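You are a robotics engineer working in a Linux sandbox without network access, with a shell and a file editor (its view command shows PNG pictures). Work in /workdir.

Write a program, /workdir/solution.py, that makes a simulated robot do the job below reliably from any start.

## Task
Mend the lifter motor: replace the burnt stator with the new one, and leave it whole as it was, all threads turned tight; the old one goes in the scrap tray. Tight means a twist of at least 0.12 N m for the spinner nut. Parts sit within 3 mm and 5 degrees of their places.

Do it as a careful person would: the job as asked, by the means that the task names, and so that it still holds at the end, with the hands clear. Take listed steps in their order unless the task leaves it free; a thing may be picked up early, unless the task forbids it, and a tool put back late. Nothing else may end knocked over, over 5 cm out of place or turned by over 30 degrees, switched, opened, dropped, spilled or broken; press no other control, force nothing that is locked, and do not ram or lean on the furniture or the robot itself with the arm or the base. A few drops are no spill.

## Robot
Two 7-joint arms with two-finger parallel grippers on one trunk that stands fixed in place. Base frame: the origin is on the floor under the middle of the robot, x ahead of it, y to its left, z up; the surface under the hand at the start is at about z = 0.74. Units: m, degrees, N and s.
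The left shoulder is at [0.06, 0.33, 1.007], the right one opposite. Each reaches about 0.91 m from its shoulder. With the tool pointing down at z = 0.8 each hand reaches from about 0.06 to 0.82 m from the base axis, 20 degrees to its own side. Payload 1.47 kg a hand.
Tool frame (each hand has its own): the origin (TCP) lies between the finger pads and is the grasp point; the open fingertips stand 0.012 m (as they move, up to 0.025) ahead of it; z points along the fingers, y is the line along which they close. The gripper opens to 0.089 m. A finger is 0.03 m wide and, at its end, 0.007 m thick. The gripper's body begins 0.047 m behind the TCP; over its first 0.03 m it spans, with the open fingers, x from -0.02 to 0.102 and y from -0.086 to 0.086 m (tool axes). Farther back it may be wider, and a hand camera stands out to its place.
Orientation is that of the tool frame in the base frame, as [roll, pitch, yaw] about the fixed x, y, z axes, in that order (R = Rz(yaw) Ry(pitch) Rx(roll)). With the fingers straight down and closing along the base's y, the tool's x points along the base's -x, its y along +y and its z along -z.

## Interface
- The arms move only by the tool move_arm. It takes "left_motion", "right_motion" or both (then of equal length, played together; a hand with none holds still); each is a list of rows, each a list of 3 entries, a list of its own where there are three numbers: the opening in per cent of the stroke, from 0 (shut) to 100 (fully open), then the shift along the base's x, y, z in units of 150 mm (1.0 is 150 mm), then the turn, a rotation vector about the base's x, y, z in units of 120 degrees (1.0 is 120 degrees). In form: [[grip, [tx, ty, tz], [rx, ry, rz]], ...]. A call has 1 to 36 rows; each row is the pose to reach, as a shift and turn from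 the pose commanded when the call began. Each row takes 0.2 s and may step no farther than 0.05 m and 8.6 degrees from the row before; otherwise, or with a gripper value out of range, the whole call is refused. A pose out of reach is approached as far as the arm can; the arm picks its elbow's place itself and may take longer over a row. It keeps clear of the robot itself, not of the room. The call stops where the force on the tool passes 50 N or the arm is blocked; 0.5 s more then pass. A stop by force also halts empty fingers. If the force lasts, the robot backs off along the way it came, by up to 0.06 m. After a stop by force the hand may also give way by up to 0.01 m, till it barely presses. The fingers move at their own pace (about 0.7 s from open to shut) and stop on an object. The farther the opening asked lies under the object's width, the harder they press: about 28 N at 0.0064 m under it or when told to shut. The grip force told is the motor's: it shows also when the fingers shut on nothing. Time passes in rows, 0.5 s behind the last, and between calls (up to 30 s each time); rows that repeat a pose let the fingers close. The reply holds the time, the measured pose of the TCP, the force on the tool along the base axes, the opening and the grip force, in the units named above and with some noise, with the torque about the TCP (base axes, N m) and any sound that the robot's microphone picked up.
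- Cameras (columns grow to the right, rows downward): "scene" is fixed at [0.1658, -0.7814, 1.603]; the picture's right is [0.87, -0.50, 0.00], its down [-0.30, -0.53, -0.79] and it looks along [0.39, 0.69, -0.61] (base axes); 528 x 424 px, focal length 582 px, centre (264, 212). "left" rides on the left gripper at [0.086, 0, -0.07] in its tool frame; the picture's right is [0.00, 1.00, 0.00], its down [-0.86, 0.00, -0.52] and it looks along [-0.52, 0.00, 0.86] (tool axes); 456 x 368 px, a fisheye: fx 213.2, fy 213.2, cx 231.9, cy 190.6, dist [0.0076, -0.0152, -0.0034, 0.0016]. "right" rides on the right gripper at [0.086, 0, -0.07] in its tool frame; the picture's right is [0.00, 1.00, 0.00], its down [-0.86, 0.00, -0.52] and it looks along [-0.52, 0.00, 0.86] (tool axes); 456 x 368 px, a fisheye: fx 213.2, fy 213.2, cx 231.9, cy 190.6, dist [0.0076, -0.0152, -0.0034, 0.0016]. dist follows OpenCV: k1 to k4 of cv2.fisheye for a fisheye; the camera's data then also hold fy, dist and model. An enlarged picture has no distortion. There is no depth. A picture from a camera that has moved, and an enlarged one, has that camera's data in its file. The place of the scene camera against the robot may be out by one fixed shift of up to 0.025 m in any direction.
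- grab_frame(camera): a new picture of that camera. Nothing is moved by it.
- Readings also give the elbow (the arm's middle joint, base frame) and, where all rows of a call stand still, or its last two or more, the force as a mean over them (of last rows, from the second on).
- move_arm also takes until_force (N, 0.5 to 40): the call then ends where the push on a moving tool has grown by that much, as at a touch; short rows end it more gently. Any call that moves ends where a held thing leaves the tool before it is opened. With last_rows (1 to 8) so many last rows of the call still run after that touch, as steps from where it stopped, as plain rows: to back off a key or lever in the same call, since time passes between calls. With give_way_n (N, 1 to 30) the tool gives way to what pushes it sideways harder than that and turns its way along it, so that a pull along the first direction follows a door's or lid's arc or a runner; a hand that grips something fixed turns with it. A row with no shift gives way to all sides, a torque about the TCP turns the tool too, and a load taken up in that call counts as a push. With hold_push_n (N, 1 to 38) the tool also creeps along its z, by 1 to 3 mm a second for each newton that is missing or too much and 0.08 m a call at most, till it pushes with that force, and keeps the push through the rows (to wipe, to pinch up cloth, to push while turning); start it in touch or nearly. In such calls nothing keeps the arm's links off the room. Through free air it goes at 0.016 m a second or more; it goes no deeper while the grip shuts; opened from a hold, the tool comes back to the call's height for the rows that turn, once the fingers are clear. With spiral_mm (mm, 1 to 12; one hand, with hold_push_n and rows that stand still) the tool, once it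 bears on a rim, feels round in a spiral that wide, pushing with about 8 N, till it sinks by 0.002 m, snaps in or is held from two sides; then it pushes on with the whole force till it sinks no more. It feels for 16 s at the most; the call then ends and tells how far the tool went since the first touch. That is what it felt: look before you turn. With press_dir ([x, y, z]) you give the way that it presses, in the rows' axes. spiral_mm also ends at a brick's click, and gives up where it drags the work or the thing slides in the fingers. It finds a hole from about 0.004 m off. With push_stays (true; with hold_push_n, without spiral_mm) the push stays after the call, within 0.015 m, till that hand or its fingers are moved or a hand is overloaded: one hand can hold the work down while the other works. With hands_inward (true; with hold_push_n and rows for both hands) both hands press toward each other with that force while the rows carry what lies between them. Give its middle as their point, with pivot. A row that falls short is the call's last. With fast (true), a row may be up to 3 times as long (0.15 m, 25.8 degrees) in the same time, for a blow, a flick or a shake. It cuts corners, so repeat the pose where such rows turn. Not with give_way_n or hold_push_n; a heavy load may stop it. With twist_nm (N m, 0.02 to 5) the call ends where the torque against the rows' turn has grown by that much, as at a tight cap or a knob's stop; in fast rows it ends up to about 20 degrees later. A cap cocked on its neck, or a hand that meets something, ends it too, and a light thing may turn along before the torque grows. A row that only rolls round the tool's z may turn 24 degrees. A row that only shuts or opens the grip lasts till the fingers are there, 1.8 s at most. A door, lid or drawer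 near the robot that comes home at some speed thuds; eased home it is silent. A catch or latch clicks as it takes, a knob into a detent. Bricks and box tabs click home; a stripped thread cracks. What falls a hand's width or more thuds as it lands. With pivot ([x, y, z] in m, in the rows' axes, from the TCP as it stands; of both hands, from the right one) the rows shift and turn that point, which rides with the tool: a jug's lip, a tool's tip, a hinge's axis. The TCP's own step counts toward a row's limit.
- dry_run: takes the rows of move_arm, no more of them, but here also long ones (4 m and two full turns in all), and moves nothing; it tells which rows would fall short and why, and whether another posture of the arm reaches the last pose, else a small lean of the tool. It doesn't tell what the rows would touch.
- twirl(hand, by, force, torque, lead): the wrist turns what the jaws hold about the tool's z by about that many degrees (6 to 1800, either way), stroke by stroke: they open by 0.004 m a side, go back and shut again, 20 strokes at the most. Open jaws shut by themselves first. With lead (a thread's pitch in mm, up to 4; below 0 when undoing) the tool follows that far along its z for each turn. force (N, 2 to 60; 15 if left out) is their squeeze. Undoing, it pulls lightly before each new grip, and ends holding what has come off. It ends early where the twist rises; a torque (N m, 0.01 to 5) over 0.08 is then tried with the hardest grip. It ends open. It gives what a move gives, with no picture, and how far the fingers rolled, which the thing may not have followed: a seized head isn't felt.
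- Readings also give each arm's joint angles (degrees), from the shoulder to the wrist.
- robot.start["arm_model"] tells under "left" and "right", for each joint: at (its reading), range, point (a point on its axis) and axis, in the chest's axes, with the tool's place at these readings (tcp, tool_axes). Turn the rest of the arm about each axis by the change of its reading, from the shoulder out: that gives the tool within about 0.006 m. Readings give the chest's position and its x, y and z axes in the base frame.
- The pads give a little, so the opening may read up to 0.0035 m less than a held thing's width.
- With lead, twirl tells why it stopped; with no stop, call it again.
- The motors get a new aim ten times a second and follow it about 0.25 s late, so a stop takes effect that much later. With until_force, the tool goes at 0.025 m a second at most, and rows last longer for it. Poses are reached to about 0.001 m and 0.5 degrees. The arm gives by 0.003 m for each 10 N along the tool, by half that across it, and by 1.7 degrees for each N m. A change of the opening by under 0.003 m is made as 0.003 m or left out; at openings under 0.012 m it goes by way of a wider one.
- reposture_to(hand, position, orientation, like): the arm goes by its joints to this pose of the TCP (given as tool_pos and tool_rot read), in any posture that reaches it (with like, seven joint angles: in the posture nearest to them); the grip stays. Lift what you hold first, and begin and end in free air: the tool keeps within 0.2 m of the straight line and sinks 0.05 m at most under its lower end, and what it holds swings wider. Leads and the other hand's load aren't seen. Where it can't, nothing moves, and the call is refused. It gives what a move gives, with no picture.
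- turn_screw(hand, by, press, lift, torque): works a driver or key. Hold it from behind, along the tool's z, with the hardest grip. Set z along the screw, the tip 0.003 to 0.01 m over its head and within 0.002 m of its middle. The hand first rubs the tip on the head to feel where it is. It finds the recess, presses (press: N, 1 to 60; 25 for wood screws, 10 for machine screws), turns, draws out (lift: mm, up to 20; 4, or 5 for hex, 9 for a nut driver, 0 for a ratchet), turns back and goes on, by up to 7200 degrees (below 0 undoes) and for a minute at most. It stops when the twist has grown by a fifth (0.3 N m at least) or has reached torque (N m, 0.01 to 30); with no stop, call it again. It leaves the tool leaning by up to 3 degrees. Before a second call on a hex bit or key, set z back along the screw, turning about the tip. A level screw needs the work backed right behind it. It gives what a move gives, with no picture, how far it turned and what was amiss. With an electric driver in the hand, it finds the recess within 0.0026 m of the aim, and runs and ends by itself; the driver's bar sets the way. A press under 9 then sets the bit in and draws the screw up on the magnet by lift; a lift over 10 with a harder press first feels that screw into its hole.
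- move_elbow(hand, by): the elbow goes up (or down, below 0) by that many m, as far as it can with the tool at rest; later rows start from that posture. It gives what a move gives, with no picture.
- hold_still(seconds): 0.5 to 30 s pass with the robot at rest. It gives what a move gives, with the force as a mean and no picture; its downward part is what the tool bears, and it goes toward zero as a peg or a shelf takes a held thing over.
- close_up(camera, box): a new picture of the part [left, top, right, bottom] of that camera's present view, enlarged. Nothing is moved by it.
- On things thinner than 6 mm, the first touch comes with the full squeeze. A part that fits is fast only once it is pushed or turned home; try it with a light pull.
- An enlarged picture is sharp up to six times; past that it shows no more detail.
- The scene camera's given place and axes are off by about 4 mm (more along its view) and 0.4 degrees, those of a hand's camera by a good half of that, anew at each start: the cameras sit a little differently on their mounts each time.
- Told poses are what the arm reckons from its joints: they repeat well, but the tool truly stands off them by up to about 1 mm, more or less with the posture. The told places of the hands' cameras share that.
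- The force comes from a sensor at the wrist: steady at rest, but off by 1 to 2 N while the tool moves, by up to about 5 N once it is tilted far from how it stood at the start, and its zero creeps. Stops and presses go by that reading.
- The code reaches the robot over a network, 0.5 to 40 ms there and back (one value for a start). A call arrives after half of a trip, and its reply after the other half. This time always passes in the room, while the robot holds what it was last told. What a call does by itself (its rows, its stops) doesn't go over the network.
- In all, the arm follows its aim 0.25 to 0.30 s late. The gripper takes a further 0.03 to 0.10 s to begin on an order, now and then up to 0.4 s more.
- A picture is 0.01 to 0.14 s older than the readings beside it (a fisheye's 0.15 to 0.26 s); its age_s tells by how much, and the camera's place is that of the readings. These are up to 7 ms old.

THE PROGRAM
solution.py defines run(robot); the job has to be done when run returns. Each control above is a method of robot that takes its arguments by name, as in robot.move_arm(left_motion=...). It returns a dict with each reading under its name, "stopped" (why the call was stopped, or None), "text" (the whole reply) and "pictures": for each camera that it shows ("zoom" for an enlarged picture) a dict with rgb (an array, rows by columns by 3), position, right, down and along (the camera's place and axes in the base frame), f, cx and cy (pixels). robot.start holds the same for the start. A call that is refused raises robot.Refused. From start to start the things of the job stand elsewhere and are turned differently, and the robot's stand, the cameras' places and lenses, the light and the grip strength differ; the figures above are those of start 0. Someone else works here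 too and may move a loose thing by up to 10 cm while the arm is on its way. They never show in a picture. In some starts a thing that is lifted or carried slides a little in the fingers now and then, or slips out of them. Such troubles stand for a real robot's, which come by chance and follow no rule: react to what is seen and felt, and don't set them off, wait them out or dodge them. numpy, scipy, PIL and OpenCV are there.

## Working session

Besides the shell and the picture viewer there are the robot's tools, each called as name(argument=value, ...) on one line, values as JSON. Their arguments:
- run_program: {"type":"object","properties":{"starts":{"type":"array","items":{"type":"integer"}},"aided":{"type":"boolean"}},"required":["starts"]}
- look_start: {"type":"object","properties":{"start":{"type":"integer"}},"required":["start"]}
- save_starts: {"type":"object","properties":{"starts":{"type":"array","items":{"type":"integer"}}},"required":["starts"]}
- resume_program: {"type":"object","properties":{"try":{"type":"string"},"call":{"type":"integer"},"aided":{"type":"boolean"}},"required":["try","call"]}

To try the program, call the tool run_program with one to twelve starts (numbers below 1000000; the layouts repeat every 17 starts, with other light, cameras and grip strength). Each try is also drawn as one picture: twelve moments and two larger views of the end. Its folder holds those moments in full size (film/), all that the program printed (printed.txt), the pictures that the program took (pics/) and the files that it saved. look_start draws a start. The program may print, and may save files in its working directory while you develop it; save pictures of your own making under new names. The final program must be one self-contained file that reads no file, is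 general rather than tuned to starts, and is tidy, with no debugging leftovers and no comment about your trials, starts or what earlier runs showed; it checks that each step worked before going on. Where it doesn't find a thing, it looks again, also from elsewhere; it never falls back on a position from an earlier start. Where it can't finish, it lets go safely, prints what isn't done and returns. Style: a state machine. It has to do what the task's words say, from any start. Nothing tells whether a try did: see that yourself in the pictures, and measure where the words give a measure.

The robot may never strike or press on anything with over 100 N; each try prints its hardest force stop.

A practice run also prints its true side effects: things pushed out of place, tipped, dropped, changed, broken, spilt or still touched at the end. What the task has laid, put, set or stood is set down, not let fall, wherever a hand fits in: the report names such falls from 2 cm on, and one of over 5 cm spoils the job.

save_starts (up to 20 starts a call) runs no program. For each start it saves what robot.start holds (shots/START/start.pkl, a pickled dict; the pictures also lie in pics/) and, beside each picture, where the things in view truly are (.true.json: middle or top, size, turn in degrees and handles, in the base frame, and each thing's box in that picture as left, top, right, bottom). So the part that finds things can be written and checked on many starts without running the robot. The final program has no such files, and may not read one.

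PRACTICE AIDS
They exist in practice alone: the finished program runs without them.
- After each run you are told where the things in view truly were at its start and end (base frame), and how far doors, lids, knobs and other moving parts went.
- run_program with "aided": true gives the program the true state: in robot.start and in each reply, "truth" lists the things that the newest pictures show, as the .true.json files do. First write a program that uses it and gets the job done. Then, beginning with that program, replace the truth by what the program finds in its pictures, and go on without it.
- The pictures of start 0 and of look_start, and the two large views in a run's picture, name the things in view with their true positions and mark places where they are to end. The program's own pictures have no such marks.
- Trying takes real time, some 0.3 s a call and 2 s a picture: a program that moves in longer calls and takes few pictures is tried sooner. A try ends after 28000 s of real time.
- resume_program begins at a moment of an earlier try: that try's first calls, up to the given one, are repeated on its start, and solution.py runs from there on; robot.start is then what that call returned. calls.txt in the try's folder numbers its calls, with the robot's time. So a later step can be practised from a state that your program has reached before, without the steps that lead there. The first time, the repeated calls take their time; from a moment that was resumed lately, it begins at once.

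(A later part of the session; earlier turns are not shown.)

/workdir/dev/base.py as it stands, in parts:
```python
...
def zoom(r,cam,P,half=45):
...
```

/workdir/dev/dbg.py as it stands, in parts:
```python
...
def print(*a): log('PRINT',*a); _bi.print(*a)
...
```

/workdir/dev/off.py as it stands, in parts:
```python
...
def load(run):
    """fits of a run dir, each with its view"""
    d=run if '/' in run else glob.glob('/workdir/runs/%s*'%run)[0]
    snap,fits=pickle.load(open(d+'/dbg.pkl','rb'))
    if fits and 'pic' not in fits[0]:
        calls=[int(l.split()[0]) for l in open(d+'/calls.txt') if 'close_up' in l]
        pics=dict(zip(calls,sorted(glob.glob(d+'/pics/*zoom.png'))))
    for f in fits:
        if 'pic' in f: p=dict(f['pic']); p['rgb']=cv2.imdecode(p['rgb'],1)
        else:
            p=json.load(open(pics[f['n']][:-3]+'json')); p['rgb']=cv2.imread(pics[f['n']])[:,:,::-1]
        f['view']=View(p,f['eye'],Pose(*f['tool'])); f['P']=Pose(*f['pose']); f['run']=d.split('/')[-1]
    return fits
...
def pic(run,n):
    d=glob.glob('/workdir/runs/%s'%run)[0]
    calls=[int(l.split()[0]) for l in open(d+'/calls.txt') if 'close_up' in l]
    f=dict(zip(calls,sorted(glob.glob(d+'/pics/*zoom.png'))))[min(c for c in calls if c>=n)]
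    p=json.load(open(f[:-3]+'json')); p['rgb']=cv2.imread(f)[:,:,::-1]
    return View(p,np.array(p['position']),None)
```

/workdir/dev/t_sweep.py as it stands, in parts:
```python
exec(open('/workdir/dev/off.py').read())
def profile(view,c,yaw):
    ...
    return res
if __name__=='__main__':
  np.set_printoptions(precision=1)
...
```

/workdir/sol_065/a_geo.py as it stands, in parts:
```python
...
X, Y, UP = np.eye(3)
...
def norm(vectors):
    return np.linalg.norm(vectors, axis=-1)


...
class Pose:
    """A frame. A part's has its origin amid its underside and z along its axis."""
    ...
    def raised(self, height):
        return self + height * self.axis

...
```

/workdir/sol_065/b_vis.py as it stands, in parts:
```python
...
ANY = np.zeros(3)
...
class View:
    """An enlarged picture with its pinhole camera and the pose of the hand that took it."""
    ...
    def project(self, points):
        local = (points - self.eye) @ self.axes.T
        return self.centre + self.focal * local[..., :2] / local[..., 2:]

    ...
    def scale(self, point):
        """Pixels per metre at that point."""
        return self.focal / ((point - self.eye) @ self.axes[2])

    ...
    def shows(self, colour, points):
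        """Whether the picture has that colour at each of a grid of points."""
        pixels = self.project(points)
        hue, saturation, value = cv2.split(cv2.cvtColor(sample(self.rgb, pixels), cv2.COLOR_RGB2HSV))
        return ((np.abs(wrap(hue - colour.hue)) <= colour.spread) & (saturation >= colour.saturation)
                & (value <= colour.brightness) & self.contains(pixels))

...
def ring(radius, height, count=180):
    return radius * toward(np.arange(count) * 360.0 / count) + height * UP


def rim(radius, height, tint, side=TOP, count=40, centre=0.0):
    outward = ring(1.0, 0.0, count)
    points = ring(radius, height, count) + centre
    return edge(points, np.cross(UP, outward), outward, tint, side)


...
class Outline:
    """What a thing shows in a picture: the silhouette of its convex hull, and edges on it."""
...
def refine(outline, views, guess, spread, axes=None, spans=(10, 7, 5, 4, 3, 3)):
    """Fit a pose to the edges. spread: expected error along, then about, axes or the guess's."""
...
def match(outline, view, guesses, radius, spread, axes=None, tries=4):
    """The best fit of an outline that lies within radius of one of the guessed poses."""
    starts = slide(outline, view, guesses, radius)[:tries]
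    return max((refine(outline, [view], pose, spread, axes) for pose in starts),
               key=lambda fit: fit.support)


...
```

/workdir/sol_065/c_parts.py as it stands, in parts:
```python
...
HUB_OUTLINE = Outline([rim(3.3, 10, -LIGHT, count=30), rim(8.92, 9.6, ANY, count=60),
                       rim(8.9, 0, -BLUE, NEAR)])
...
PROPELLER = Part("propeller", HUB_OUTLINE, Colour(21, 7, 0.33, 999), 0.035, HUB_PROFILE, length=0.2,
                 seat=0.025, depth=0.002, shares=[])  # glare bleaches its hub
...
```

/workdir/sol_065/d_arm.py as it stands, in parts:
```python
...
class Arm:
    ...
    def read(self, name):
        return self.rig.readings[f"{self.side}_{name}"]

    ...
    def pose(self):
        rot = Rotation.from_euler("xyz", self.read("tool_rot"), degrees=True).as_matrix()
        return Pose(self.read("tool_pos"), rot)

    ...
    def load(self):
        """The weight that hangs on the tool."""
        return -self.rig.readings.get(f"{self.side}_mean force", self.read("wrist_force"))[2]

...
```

```bash
cd /workdir && z=runs/065_start4104/pics; ls $z | grep png | tr '\n' ' ' | sed 's/_zoom.png//g' | sed 's/.* 359 //'; y=runs/066_start4104; grep "FIT.*propeller" $y/log.txt | cut -c1-60; python - <<'E'
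import cv2,pickle,numpy as np
f=[f for f in pickle.load(open('runs/066_start4104/dbg.pkl','rb'))[1] if f['name']=='propeller']
up=[cv2.imdecode(g['pic']['rgb'],1)[:,:,::-1] for g in f if g['n']>190][:2]
z='runs/065_start4104/pics/%d_zoom.png'
ims=up+[cv2.imread(z%n) for n in (290,342,240,249)]
ims=[cv2.resize(i,(400,400)) for i in ims]
cv2.imwrite('m.png',np.vstack([np.hstack(ims[:3]),np.hstack(ims[3:])]))
E
sed -n 74,146p sol/c_parts.py
```

```text
367 369 371 373 374 383 385 387 389 390 392 393 396 397 402 404 405 408 409 415 417 420 422 429 431 433 434 436 439 444 446 451 453 454 456 459 462 468 470 477 479 481 482 490 491 497 499 500 502   88 FIT measure_hold propeller 0.72 [0.6492 0.0303 0.7753] 
STATE 199 FIT propeller t 510.2
  201 FIT <genexpr> propeller 0.92 [0.6495 0.0298 0.7542] ti
  204 FIT <genexpr> propeller 0.90 [0.6495 0.0291 0.7548] ti
  213 FIT measure_hold propeller 0.70 [0.6904 0.081  0.8409]
    shares: colours, with the least and the most that it shows of each; most have their own all over.
    edge_on: how much of those it shows when it is seen from the side.
    clarity: the support that a fit of its outline is sure to have in a clear view.
    profile: radii and heights of the circles round it.
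    seat: its underside over the stator's. depth: the fingertips over its underside in a grip.
    rests: the tilts at which it is found lying; at the last it lies on its side with no prop.
    sway: from a tilt under this it falls upright.
    spins: the turns about its axis from which a fit has to start.
    bevel: the radius of the bevel in its bore, which alone marks its underside.
    """

    def __init__(self, name, outline, colour, patch, profile, length=0.0, seat=None, depth=None,
                 rests=(0,), sway=45, spins=(0,), bevel=None, shares=None, edge_on=1.0, clarity=0.76):
        self.name, self.outline, self.colour, self.patch = name, outline, colour, patch
        self.profile, self.seat, self.depth, self.clarity = profile, seat, depth, clarity
        self.rests, self.sway, self.spins, self.bevel, self.edge_on = rests, sway, spins, bevel, edge_on
        self.shares = [(colour, 0.4, 1.0)] if shares is None else shares
        self.width, self.height = profile.max(axis=0) * [2, 1]
        self.length = max(length, self.width)
        self.wall = profile[profile[:, 0] == self.width / 2, 1]
        self.waist = min(self.height / 2, 0.0125)

    def middle(self, pose):
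        """The middle of its bulk."""
        return pose.raised(self.waist).pos

    def has_colour(self, view, pose):
        """Whether the picture has the part's colours where that pose would put it."""
        border = silhouette(view, pose(np.concatenate(rings(*self.profile))))[0]
        inside = np.linspace(self.middle(pose) + 0 * border, border, 11)[5:10]
        scale = np.interp(abs(pose.axis @ unit(view.eye - pose.pos)), (0, 1), (self.edge_on, 1))
        return all(least <= view.shows(colour, inside).mean() / scale <= most
                   for colour, least, most in self.shares)

    def lowest(self, tilt):
        """The height of its lowest point over its origin."""
        return np.min(self.profile @ [-np.sin(np.radians(tilt)), np.cos(np.radians(tilt))])

    def stance(self, rot):
        """Its pose when it touches the plane z = 0, with its middle over the origin."""
        pose = Pose((0, 0, 0), rot).raised(-self.waist)
        return pose + (-pose.pos[2] - self.lowest(pose.tilt)) * UP

    def turned(self, pose, rot):
        """A pose, turned about the part's middle."""
        return Pose(self.middle(pose), rot @ pose.rot).raised(-self.waist)

    def at_rest(self, pose):
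        """A pose, tilted to the nearest one in which the part can lie."""
        rest = min(self.rests, key=lambda tilt: abs(tilt - pose.tilt))
        return self.turned(pose, turn((rest - pose.tilt) * unit(np.cross(UP, pose.axis))))

    def flipped(self, pose):
        return self.turned(pose, turn(180 * pose.rot[:, 0]))


NUT = Part("spinner nut", NUT_OUTLINE, Colour(41, 9, 0.54, 999), 0.04, NUT_PROFILE,
           seat=0.0415, depth=0.003, rests=(0, 90), sway=26)
WASHER = Part("washer", WASHER_OUTLINE, Colour(3, 10, 0.22, 999), 0.035, WASHER_PROFILE,
              seat=0.035, depth=0.001, rests=(0, 90))
PROPELLER = Part("propeller", HUB_OUTLINE, Colour(21, 7, 0.33, 999), 0.035, HUB_PROFILE, length=0.2,
                 seat=0.025, depth=0.002, shares=[])  # glare bleaches its hub
BELL = Part("bell", BELL_OUTLINE, COBALT, 0.06, BELL_PROFILE, seat=0.003, depth=0.005,
            rests=(0, 95, 122), sway=44, spins=(0, -20, 20), shares=[(COBALT, 0.2, 1.0)])
BURNT = Part("burnt stator", BURNT_OUTLINE, SOOT, 0.05, STATOR_PROFILE, seat=0.0, depth=0.003,
             rests=(0, 90), shares=[(SOOT, 0.3, 1.0), (COPPER, 0.0, 0.33)], clarity=0.7)
NEW = Part("new stator", NEW_OUTLINE, COPPER, 0.014, STATOR_PROFILE, seat=0.0, depth=0.003,
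           rests=(0, 90), bevel=7.3, shares=[(COPPER, 0.27, 1.05), (SOOT, 0.0, 1.3)], edge_on=0.2)
TRAY = Part("scrap tray", TRAY_OUTLINE, Colour(3, 10, 0.35, 999), 0.11, TRAY_PROFILE, length=0.09,
            spins=range(0, 180, 15), clarity=0.5)
OLD_BUILD = [BURNT, BELL, PROPELLER, WASHER, NUT]
NEW_BUILD = [NEW, BELL, PROPELLER, WASHER, NUT]
```

View /workdir/m.png

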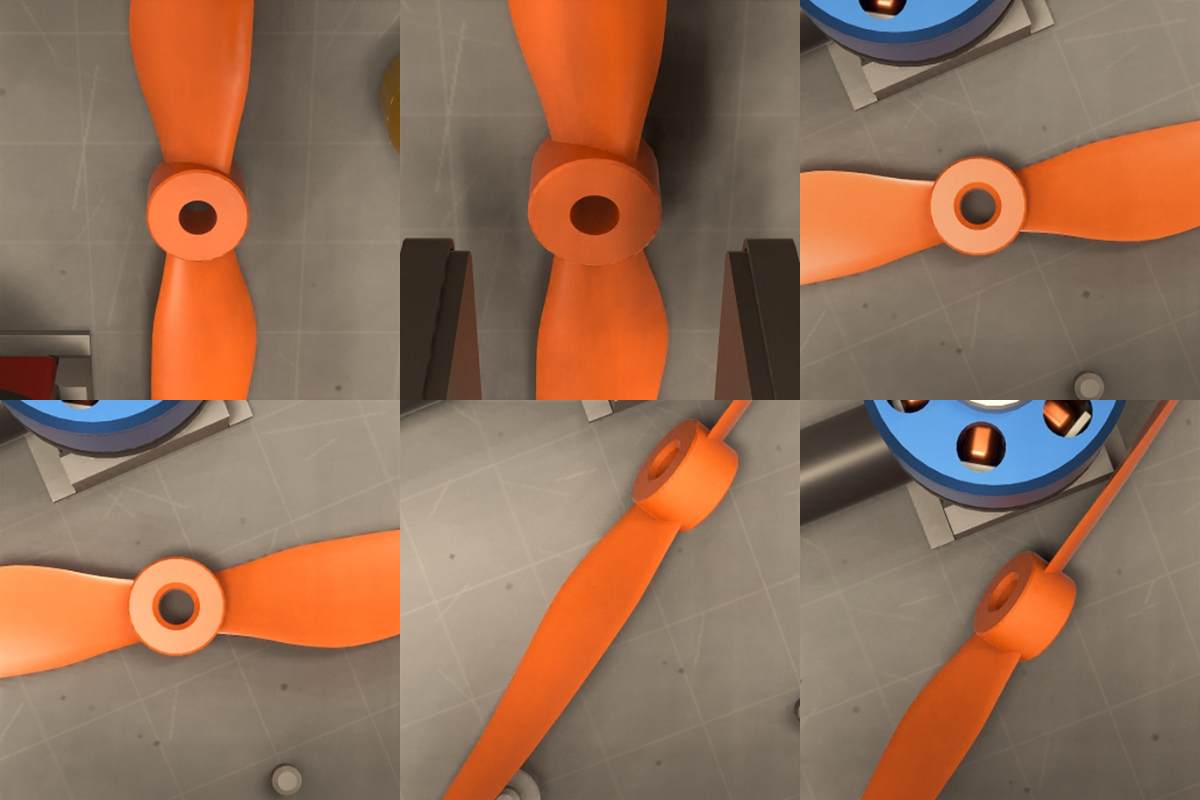

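```bash
cd /workdir && cat > dev/t_bev.py <<'E'
exec(open('/workdir/dev/off.py').read())
from multiprocessing import Pool
CS=np.array([(x,y,0.803) for x in (0.64,0.69,0.74) for y in (0.03,0.08,0.13,0.18)])
def bev(v,pose,r):
    return refine(Outline([rim(r,10,ANY,count=60)]),[v],pose,np.array([0.0001]*2+[0]*4),spans=(3,3)).support
def one(d):
    cv2.setNumThreads(1)
    fs=sorted(glob.glob(d+'/pics/*zoom.png'))
    for fn in fs[::-1][:45]:
        p=json.load(open(fn[:-3]+'json')); ax=np.array([p['right'],p['down'],p['along']])
        l=(CS+0.008*UP-p['position'])@ax.T; uv=np.array([p['cx'],p['cy']])+p['f']*l[:,:2]/l[:,2:]
        k=np.argmin(norm(uv-228))
        if norm(uv[k]-228)>90 or p['f']/l[k,2]<4000: continue
        p['rgb']=cv2.imread(fn)[:,:,::-1]; v=View(p,np.array(p['position']),None)
        f=match(HUB_OUTLINE,v,[Pose(CS[k])],0.01,np.array([0.003,0.003,0.004,0,0,0]))
        ring_=f.pose(ring(0.007,0.01,40))[None]
        if f.support>0.42 and v.shows(PROPELLER.colour,ring_).mean()>0.5:
            c=v.project(f.pose.raised(0.01).pos); h=0.011*v.scale(f.pose.pos)
            im=cv2.warpAffine(p['rgb'][:,:,::-1].copy(),np.array([[45/h,0,45-45/h*c[0]],[0,45/h,45-45/h*c[1]]]),(90,90))
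            cv2.putText(im,d.split('start')[1],(1,11),0,0.4,(255,255,255),1)
            return d[5:],round(bev(v,f.pose,4.5),2),im
    return d[5:],None,None
if __name__=='__main__':
    ds=[d for r in ('049','051','054','057','059','061','062','065') for d in sorted(glob.glob('runs/%s_*'%r))]
    R=Pool(4).map(one,ds)
    print('none',[r[0] for r in R if r[1] is None]); print(sorted([r[:2] for r in R if r[1] is not None],key=lambda r:-r[1])[:8])
    ims=[r[2] for r in R if r[2] is not None]; ims+=[np.zeros((90,90,3),np.uint8)]*(-len(ims)%14)
    cv2.imwrite('m.png',np.vstack([np.hstack(ims[i:i+14]) for i in range(0,len(ims),14)]))
E
python dev/t_bev.py
```

```text
none ['051_start505', '054_start611', '059_start802', '059_start807', '061_start906', '062_start123456', '065_start4104']
[('054_start605', np.float64(0.38)), ('057_start700', np.float64(0.37)), ('061_start903', np.float64(0.32)), ('061_start911', np.float64(0.32)), ('065_start4109', np.float64(0.32)), ('065_start4111', np.float64(0.32)), ('059_start810', np.float64(0.3)), ('062_start78901', np.float64(0.3))]
```

View /workdir/m.png

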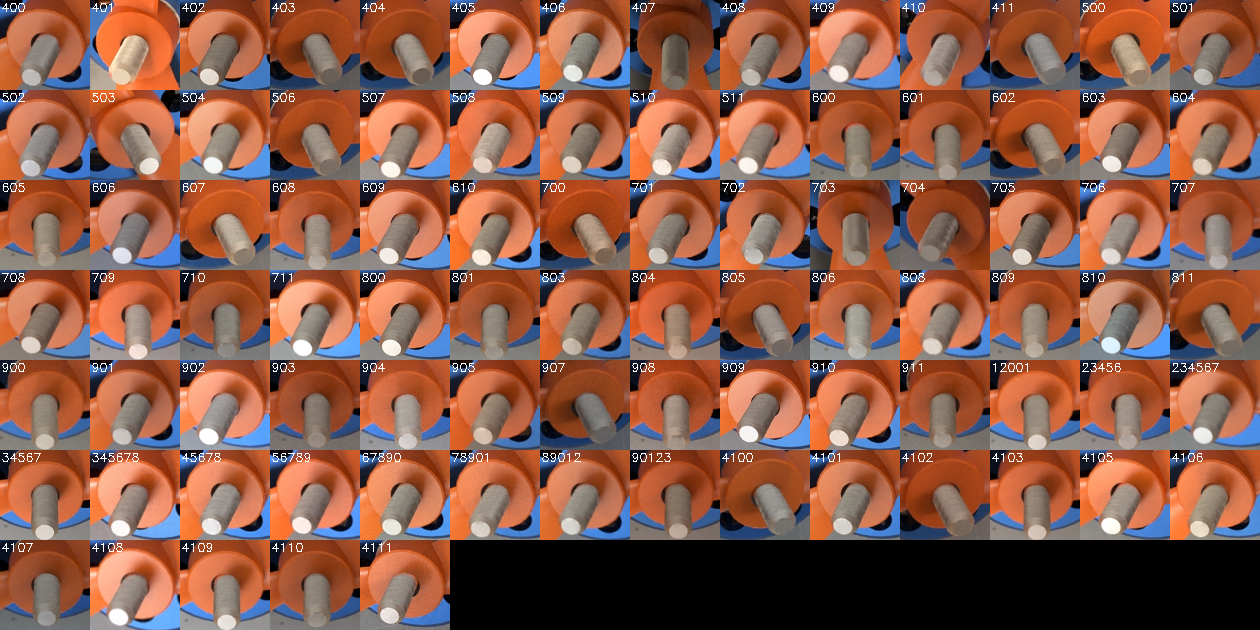

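```bash
cd /workdir && cat > dev/t_bev2.py <<'E'
__name__='x'
exec(open('/workdir/dev/t_bev.py').read())
rows=[]
for d,c in (('051_start505',None),('054_start611',None),('059_start802',None),('061_start906',None),('062_start123456',None),('065_start4104',None)):
    ims=[]
    for fn in sorted(glob.glob('runs/'+d+'/pics/*zoom.png'))[::-1]:
        p=json.load(open(fn[:-3]+'json')); ax=np.array([p['right'],p['down'],p['along']])
        l=(CS+0.01*UP-p['position'])@ax.T; uv=np.array([p['cx'],p['cy']])+p['f']*l[:,:2]/l[:,2:]
        k=np.argmin(norm(uv-228))
        if norm(uv[k]-228)>130 or p['f']/l[k,2]<4000: continue
        h=0.018*p['f']/l[k,2]; c=uv[k]
        im=cv2.warpAffine(cv2.imread(fn),np.array([[50/h,0,50-50/h*c[0]],[0,50/h,50-50/h*c[1]]]),(100,100))
        hsv=cv2.cvtColor(im[30:70,30:70],cv2.COLOR_BGR2HSV)
        if ((hsv[...,0]>16)&(hsv[...,0]<28)&(hsv[...,1]>140)).mean()>0.1: continue
        cv2.putText(im,d.split('start')[1],(1,11),0,0.4,(255,255,255),1); ims.append(im)
    ims=ims[:9]; ims+=[np.zeros((100,100,3),np.uint8)]*(9-len(ims)); rows.append(np.hstack(ims))
cv2.imwrite('m.png',cv2.resize(np.vstack(rows),None,fx=1.25,fy=1.25))
E
python dev/t_bev2.py
```

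```text
(no output)
```

View /workdir/m.png

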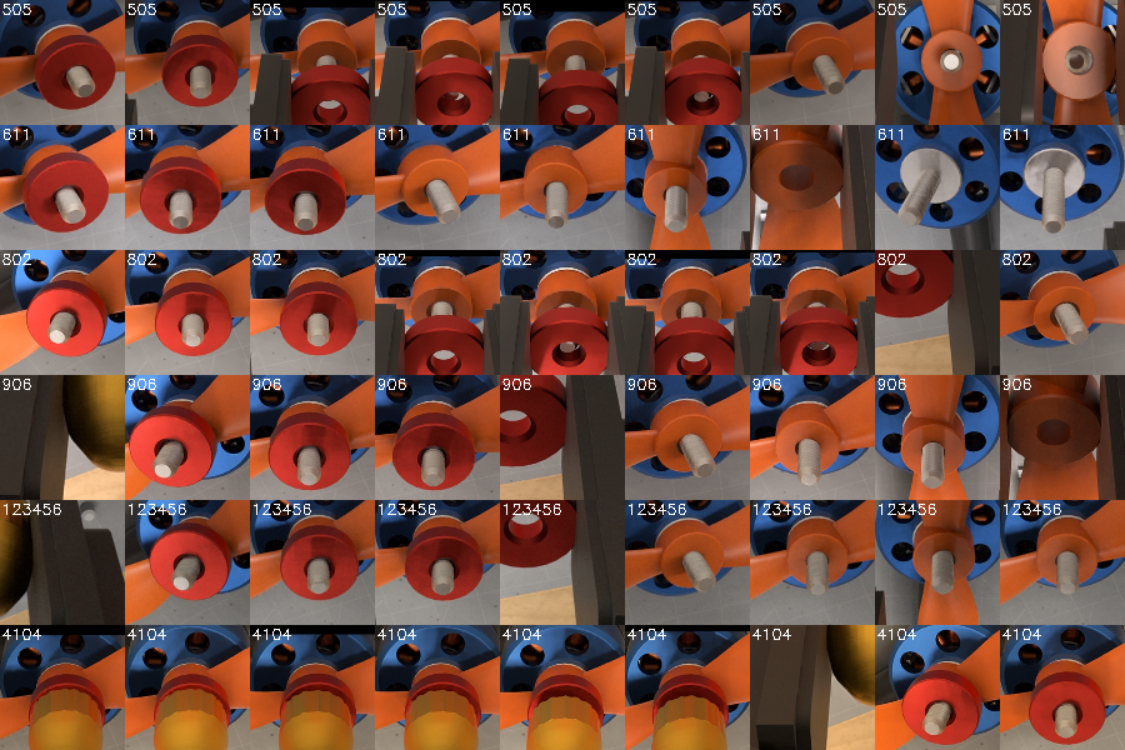

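```bash
cd /workdir && cat > dev/tilts.py <<'E'
def run(robot):
    t = robot.start["truth"]
    print([(o["name"], o.get("tilt")) for o in (t["things"] if isinstance(t, dict) else t) if o.get("tilt")])
E
cp dev/tilts.py solution.py; tail -2 runs/059_start802/calls.txt runs/065_start4111/calls.txt 2>/dev/null || (tail -n2 runs/059_start802/calls.txt; tail -n2 runs/065_start4111/calls.txt)
```

```text
551 1291.1 s close_up
552 1294.1 s move_arm
389 932.0 s close_up
390 935.2 s move_arm
```

resume_program(try="059_start802", call=551, aided=true)

```text
start 802: the program ran to its end; ended at 1291 s after 0 calls; force stops 0; side effects: none; picture: runs/069_start802/film.png
truly, at the start (base frame, m): new stator middle [0.682, -0.035, 0.761], turned -144.0 degrees; lifter propeller middle [0.69, 0.08, 0.808], turned -90.0 degrees; propeller washer middle [0.69, 0.08, 0.816], turned -90.0 degrees; motor bell middle [0.69, 0.08, 0.804], turned -90.0 degrees; spinner nut middle [0.69, 0.08, 0.832], turned -90.0 degrees; scrap tray top [0.773, -0.114, 0.758], turned 12.0 degrees; motor repair board middle [0.69, 0.08, 0.755], turned -90.0 degrees; scrap tray middle [0.773, -0.114, 0.766], turned 12.0 degrees; motor boom middle [0.69, 0.145, 0.774], turned -90.0 degrees
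truly, at the end (base frame, m): new stator middle [0.69, 0.08, 0.785], turned -153.0 degrees; lifter propeller middle [0.69, 0.079, 0.808], turned -92.0 degrees; propeller washer middle [0.691, 0.08, 0.816], turned -81.0 degrees; motor bell middle [0.69, 0.08, 0.804], turned 29.0 degrees; spinner nut middle [0.69, 0.08, 0.832], turned -90.0 degrees; burnt stator middle [0.773, -0.113, 0.765], turned -63.0 degrees; scrap tray top [0.773, -0.114, 0.758], turned 12.0 degrees; scrap tray middle [0.773, -0.114, 0.766], turned 12.0 degrees; motor repair board middle [0.69, 0.08, 0.755], turned -90.0 degrees; motor boom middle [0.69, 0.145, 0.774], turned -90.0 degrees; motor repair leaflet middle [0.957, 0.055, 0.873], turned -89.0 degrees; video plug middle [0.504, 0.708, 0.746], turned 90.0 degrees
[('lifter propeller', 180), ('video plug', 90)]
```

```bash
cd /workdir && cp dev/clean_065.py solution.py && sed -n 1,42p sol/f_work.py; sed -n 88,106p sol/f_work.py; echo ...; sed -n 158,212p sol/f_work.py; echo ...; sed -n 258,318p sol/f_work.py; echo ...;  sed -n 368,404p sol/f_work.py
```

```text
# ----------------------------------------------------------------------------- the worker

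# A part in a hand; pose is in the tool's frame, stance as in a plan.
Hold = namedtuple("Hold", "arm part pose stance")

SEARCH_POINTS = np.array([(0, 0, 0), (0, -0.17, 0), (0, 0.17, 0), (-0.17, 0, 0), (0, -0.32, 0),
                          (0, 0.32, 0), (-0.17, -0.25, 0), (-0.17, 0.25, 0)])
WORK_AREA = Pose((0.66, 0.05, 0.75))
LIKELY, SURE = 0.75, 1.0  # the support of a sighting, over the part's clarity


def variants(part, pose, tilts=(0,)):
    """Guesses at a part's pose, tilted and turned about its middle."""
    return [part.turned(pose, turn(tilt * toward(way)) @ turn(spin * pose.axis))
            for tilt in tilts for way in np.arange(0.0, 360.0, 20 if tilt > FALLEN else 40 if tilt else 360)
            for spin in part.spins]


def likeliest(fits, margin):
    """The first of some fits, the simplest, that is within margin of the best one."""
    best = max(fit.support for fit in fits)
    return next(fit for fit in fits if fit.support >= best - margin)


class Worker:
    """Looks for parts, takes them up and lays them down."""

    def __init__(self, robot):
        self.rig = Rig(robot)
        self.arms = [Arm(self.rig, side) for side in ("left", "right")]
        self.bench = Bench()
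        self.hold = None
        self.helper = None
        self.tare = 0.0

    # --- moving

    def nearest(self, point):
        return min(self.arms, key=lambda arm: norm(point - arm.shoulder))

    def above(self, pose):
        arm = self.nearest(seat.pos)
        arm.opening = STROKE
        self.travel(arm, Pose(seat.pos + 0.05 * UP, tool_rot(arm.outward(seat.pos))))
        return arm

    def balance_colours(self, arm):
        """Take the camera's colour cast from the grey board."""
        board = self.bench.board()
        view = self.overlook(board.pos, arm)
        grid = itertools.product(*np.linspace(-0.9 * BOARD_HALF, 0.9 * BOARD_HALF, 15).T, [0.0])
        arm.balance = arm.balance * view.balance(board(list(grid)))

    def sight(self, arm, part, guesses, radius):
        """Measure a loose part that may lie within radius of one of the guesses; tells how sure that is."""
        if guesses[0].tilt > INVERTED:
            pose, certainty = self.sight(arm, part, [part.flipped(guess) for guess in guesses], radius)
            return part.flipped(pose), certainty
        size = part.length if part is TRAY else np.hypot(part.width, part.height)
        view = arm.look(guesses[0].raised(part.height / 2).pos, size + 2 * radius + 0.01)
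...
        for point in self.bench.board()(SEARCH_POINTS):
            view = self.overlook(point)
            for any_colour in False, True:
                fresh = (rough for rough in self.candidates(view, part, any_colour)
                         if all(norm(rough.pos - place) > 0.008 for place in tried))
                for rough in itertools.islice(fresh, 3):
                    tried.append(rough.pos)
                    yield self.identify(part, rough)

    def identify(self, part, rough):
        """Look closely at what may be the part, in any posture; tells its pose and how sure that is."""
        arm = self.hover(rough.pos, 0.13 if part is TRAY else 0.1)
        tilts = (0, 18, 36) + part.rests[1:]
        guesses = [self.bench.grounded(part, guess) for guess in variants(part, rough, tilts)]
        pose, certainty = self.sight(arm, part, guesses, 0.02)
        return part.flipped(pose) if certainty > LIKELY and self.inverted(arm, part, pose) else pose, certainty

    def find(self, part):
        """Search for a part: on the motor, if it could have fallen there, and then on the table."""
        bench = self.bench
        last_seen = bench.loose.get(part)
        bench.forget(part)
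        fits_next = part in OLD_BUILD[len(bench.mounted):][:1] + NEW_BUILD[len(bench.mounted):][:1]
        if fits_next and self.measure_seat(self.approach_motor(), part):
            return
        found, best = None, LIKELY
        for pose, certainty in self.sightings(part, last_seen):
            if certainty > best:
                found, best = pose, certainty
            if best > SURE:
                break
        if found is None:
            raise Trouble(f"the {part.name} is nowhere to be seen")
        bench.loose[part] = found

    def strays(self):
        """Look the board over; tells the parts that are no longer where they were."""
        view = self.overlook(self.bench.board().pos)

        def is_there(part, pose):
            middle = part.middle(pose)
            roughs = patches(view, part, middle[2], any_colour=part is NEW and FALLEN < pose.tilt < INVERTED)
            return any(norm((rough.pos - middle)[:2]) < 0.015 for rough in roughs)

        return [part for part, pose in self.bench.loose.items() if not is_there(part, pose)]

    def find_motor(self):
        """Search for the bell; the board under it and the boom's dark end give the motor's yaw."""
        for point in WORK_AREA(SEARCH_POINTS):
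            arm = self.nearest(point)
            for rough in patches(self.overlook(point), BELL, point[2] + 0.045)[:3]:
                guesses = variants(BELL, Pose(rough.pos - 0.015 * UP))
                spread = np.array([0.003, 0.003, 0.004, 0, 0, 8])
                bell = match(BELL_OUTLINE, arm.look(rough.pos, 0.11), guesses, 0.028, spread)
                if bell.support < 0.3:
...
        bench.yaws[part] = pose.yaw - bench.motor.yaw
        if rise < {NUT: 0.009, BELL: 0.005}.get(part, 0.0025):
            bench.mounted.append(part)
        else:
            bench.loose[part] = pose
        return True

    def measure(self, arm, part):
        """Measure a part that the hand is about to take, or to lay something in."""
        bench = self.bench
        expected = bench.pose(part)
        if part in bench.mounted:
            self.measure_motor(arm)
            if part is PROPELLER:
                bench.yaws[part] = self.blades(arm, bench.seat(part)).yaw - bench.motor.yaw
            if part is NUT and not self.measure_seat(arm, part):
                raise Trouble("the nut is not on the shaft")
            return bench.seat(part)
        tilts = (0, 12) if expected.tilt > FALLEN else (0,)  # one side view leaves the tilt in doubt
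        pose, certainty = self.sight(arm, part, variants(part, expected, tilts), 0.012)
        if certainty < LIKELY and not bench.in_view(part, arm.pose(arm.mount.pos)):
            return expected
        if certainty < LIKELY:
            bench.forget(part)
            raise Trouble(f"the {part.name} is no longer where it was")
        if expected.tilt > FALLEN:  # a planned grip is not to roll round with it
            pose = Pose(pose.pos, align(expected.axis, pose.axis) @ expected.rot)
        bench.loose[part] = pose
        return pose

    def measure_hold(self):
        """Measure how the part sits in the fingers, where it may have slid down or turned."""
        self.check_hold()
        arm, part, pose, _ = self.hold
        view = arm.look((arm.pose @ pose).raised(part.height / 2).pos + -0.004 * UP,
                        np.hypot(part.width, part.height) + 0.025)
        level = turn(heading_of(view.tool.rot) * UP)
        guesses = [view.tool @ pose + -sag * UP for sag in np.arange(0, 13, 1.5) * MM]
        spin = 3 if part is BELL else 0
        firm, sagged, turned = np.array([(0.002, 0.0003, 0, 0, 0, spin), (0.0005, 0.0003, 0.002, 0, 0, spin),
                                         (0.003, 0.001, 0.002, 0, 6, spin)])
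        pitched = [part.turned(guess, turn(pitch * level[:, 1]))
                   for guess in guesses[::2] for pitch in (0, -10, 10)]
        slid = max((refine(part.outline, [view], guess, sagged, level) for guess in guesses),
                   key=lambda fit: fit.support)
        fit = likeliest([refine(part.outline, [view], guesses[0], firm, level), slid], 0.07)
        fit = likeliest([fit, match(part.outline, view, pitched, 0.006, turned, level)], 0.15)
        if fit.support > 0.4:
            self.hold = self.hold._replace(pose=view.tool.inverse() @ fit.pose)
        return fit.support > 0.4

    # --- handling

    def aim_at(self, part, plan):
        """Measure a part; tells the tool pose for the planned grip, if that still holds good."""
        tool = self.measure(plan.arm, part) @ plan.grip
        if self.bench.room(part, tool) < 0.5 * MM or norm(turn_of(tool.rot @ plan.arm.aim.rot.T)) > 20:
            raise Trouble(f"the {part.name} lies otherwise than it seemed")
        return tool

    def reach(self, part, plan):
...

    def choose(self, part, arms, styles):
        plan = self.bench.plan(part, arms, styles)
        if plan is None:
            raise Trouble(f"no hand has room to take the {part.name}")
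        return plan

    def take(self, part, plan):
        self.reach(part, plan)
        self.lift(self.grasp(part, plan))

    def check_hold(self):
        arm, part = self.hold[:2]
        if not arm.holds(part.width):
            self.hold = None
            raise Trouble(f"the {part.name} slipped out of the fingers")

    def tool_for(self, target):
        """The tool pose that has the held part at target."""
        return target @ self.hold.pose.inverse()

    def stand_back(self, target, back, aside):
        """Hover off target, so that the camera sees it past the held part."""
        arm, tool = self.hold.arm, self.tool_for(target)
        side = tool.rot[:, 1] * np.sign(tool.rot[:, 1] @ (arm.shoulder - tool.pos))
        self.travel(arm, tool + (aside * side - back * toward(heading_of(tool.rot))))

    def release(self):
        """Open the fingers; tells where the part was left."""
        arm, part, pose, _ = self.hold
        left = arm.pose @ pose
        self.hold = None
        arm.grip(part.width + FINGER_PLAY)
        return left

    def set_down(self, target):
        """Lower the held part until it is felt to stand on something, and let it go."""
```

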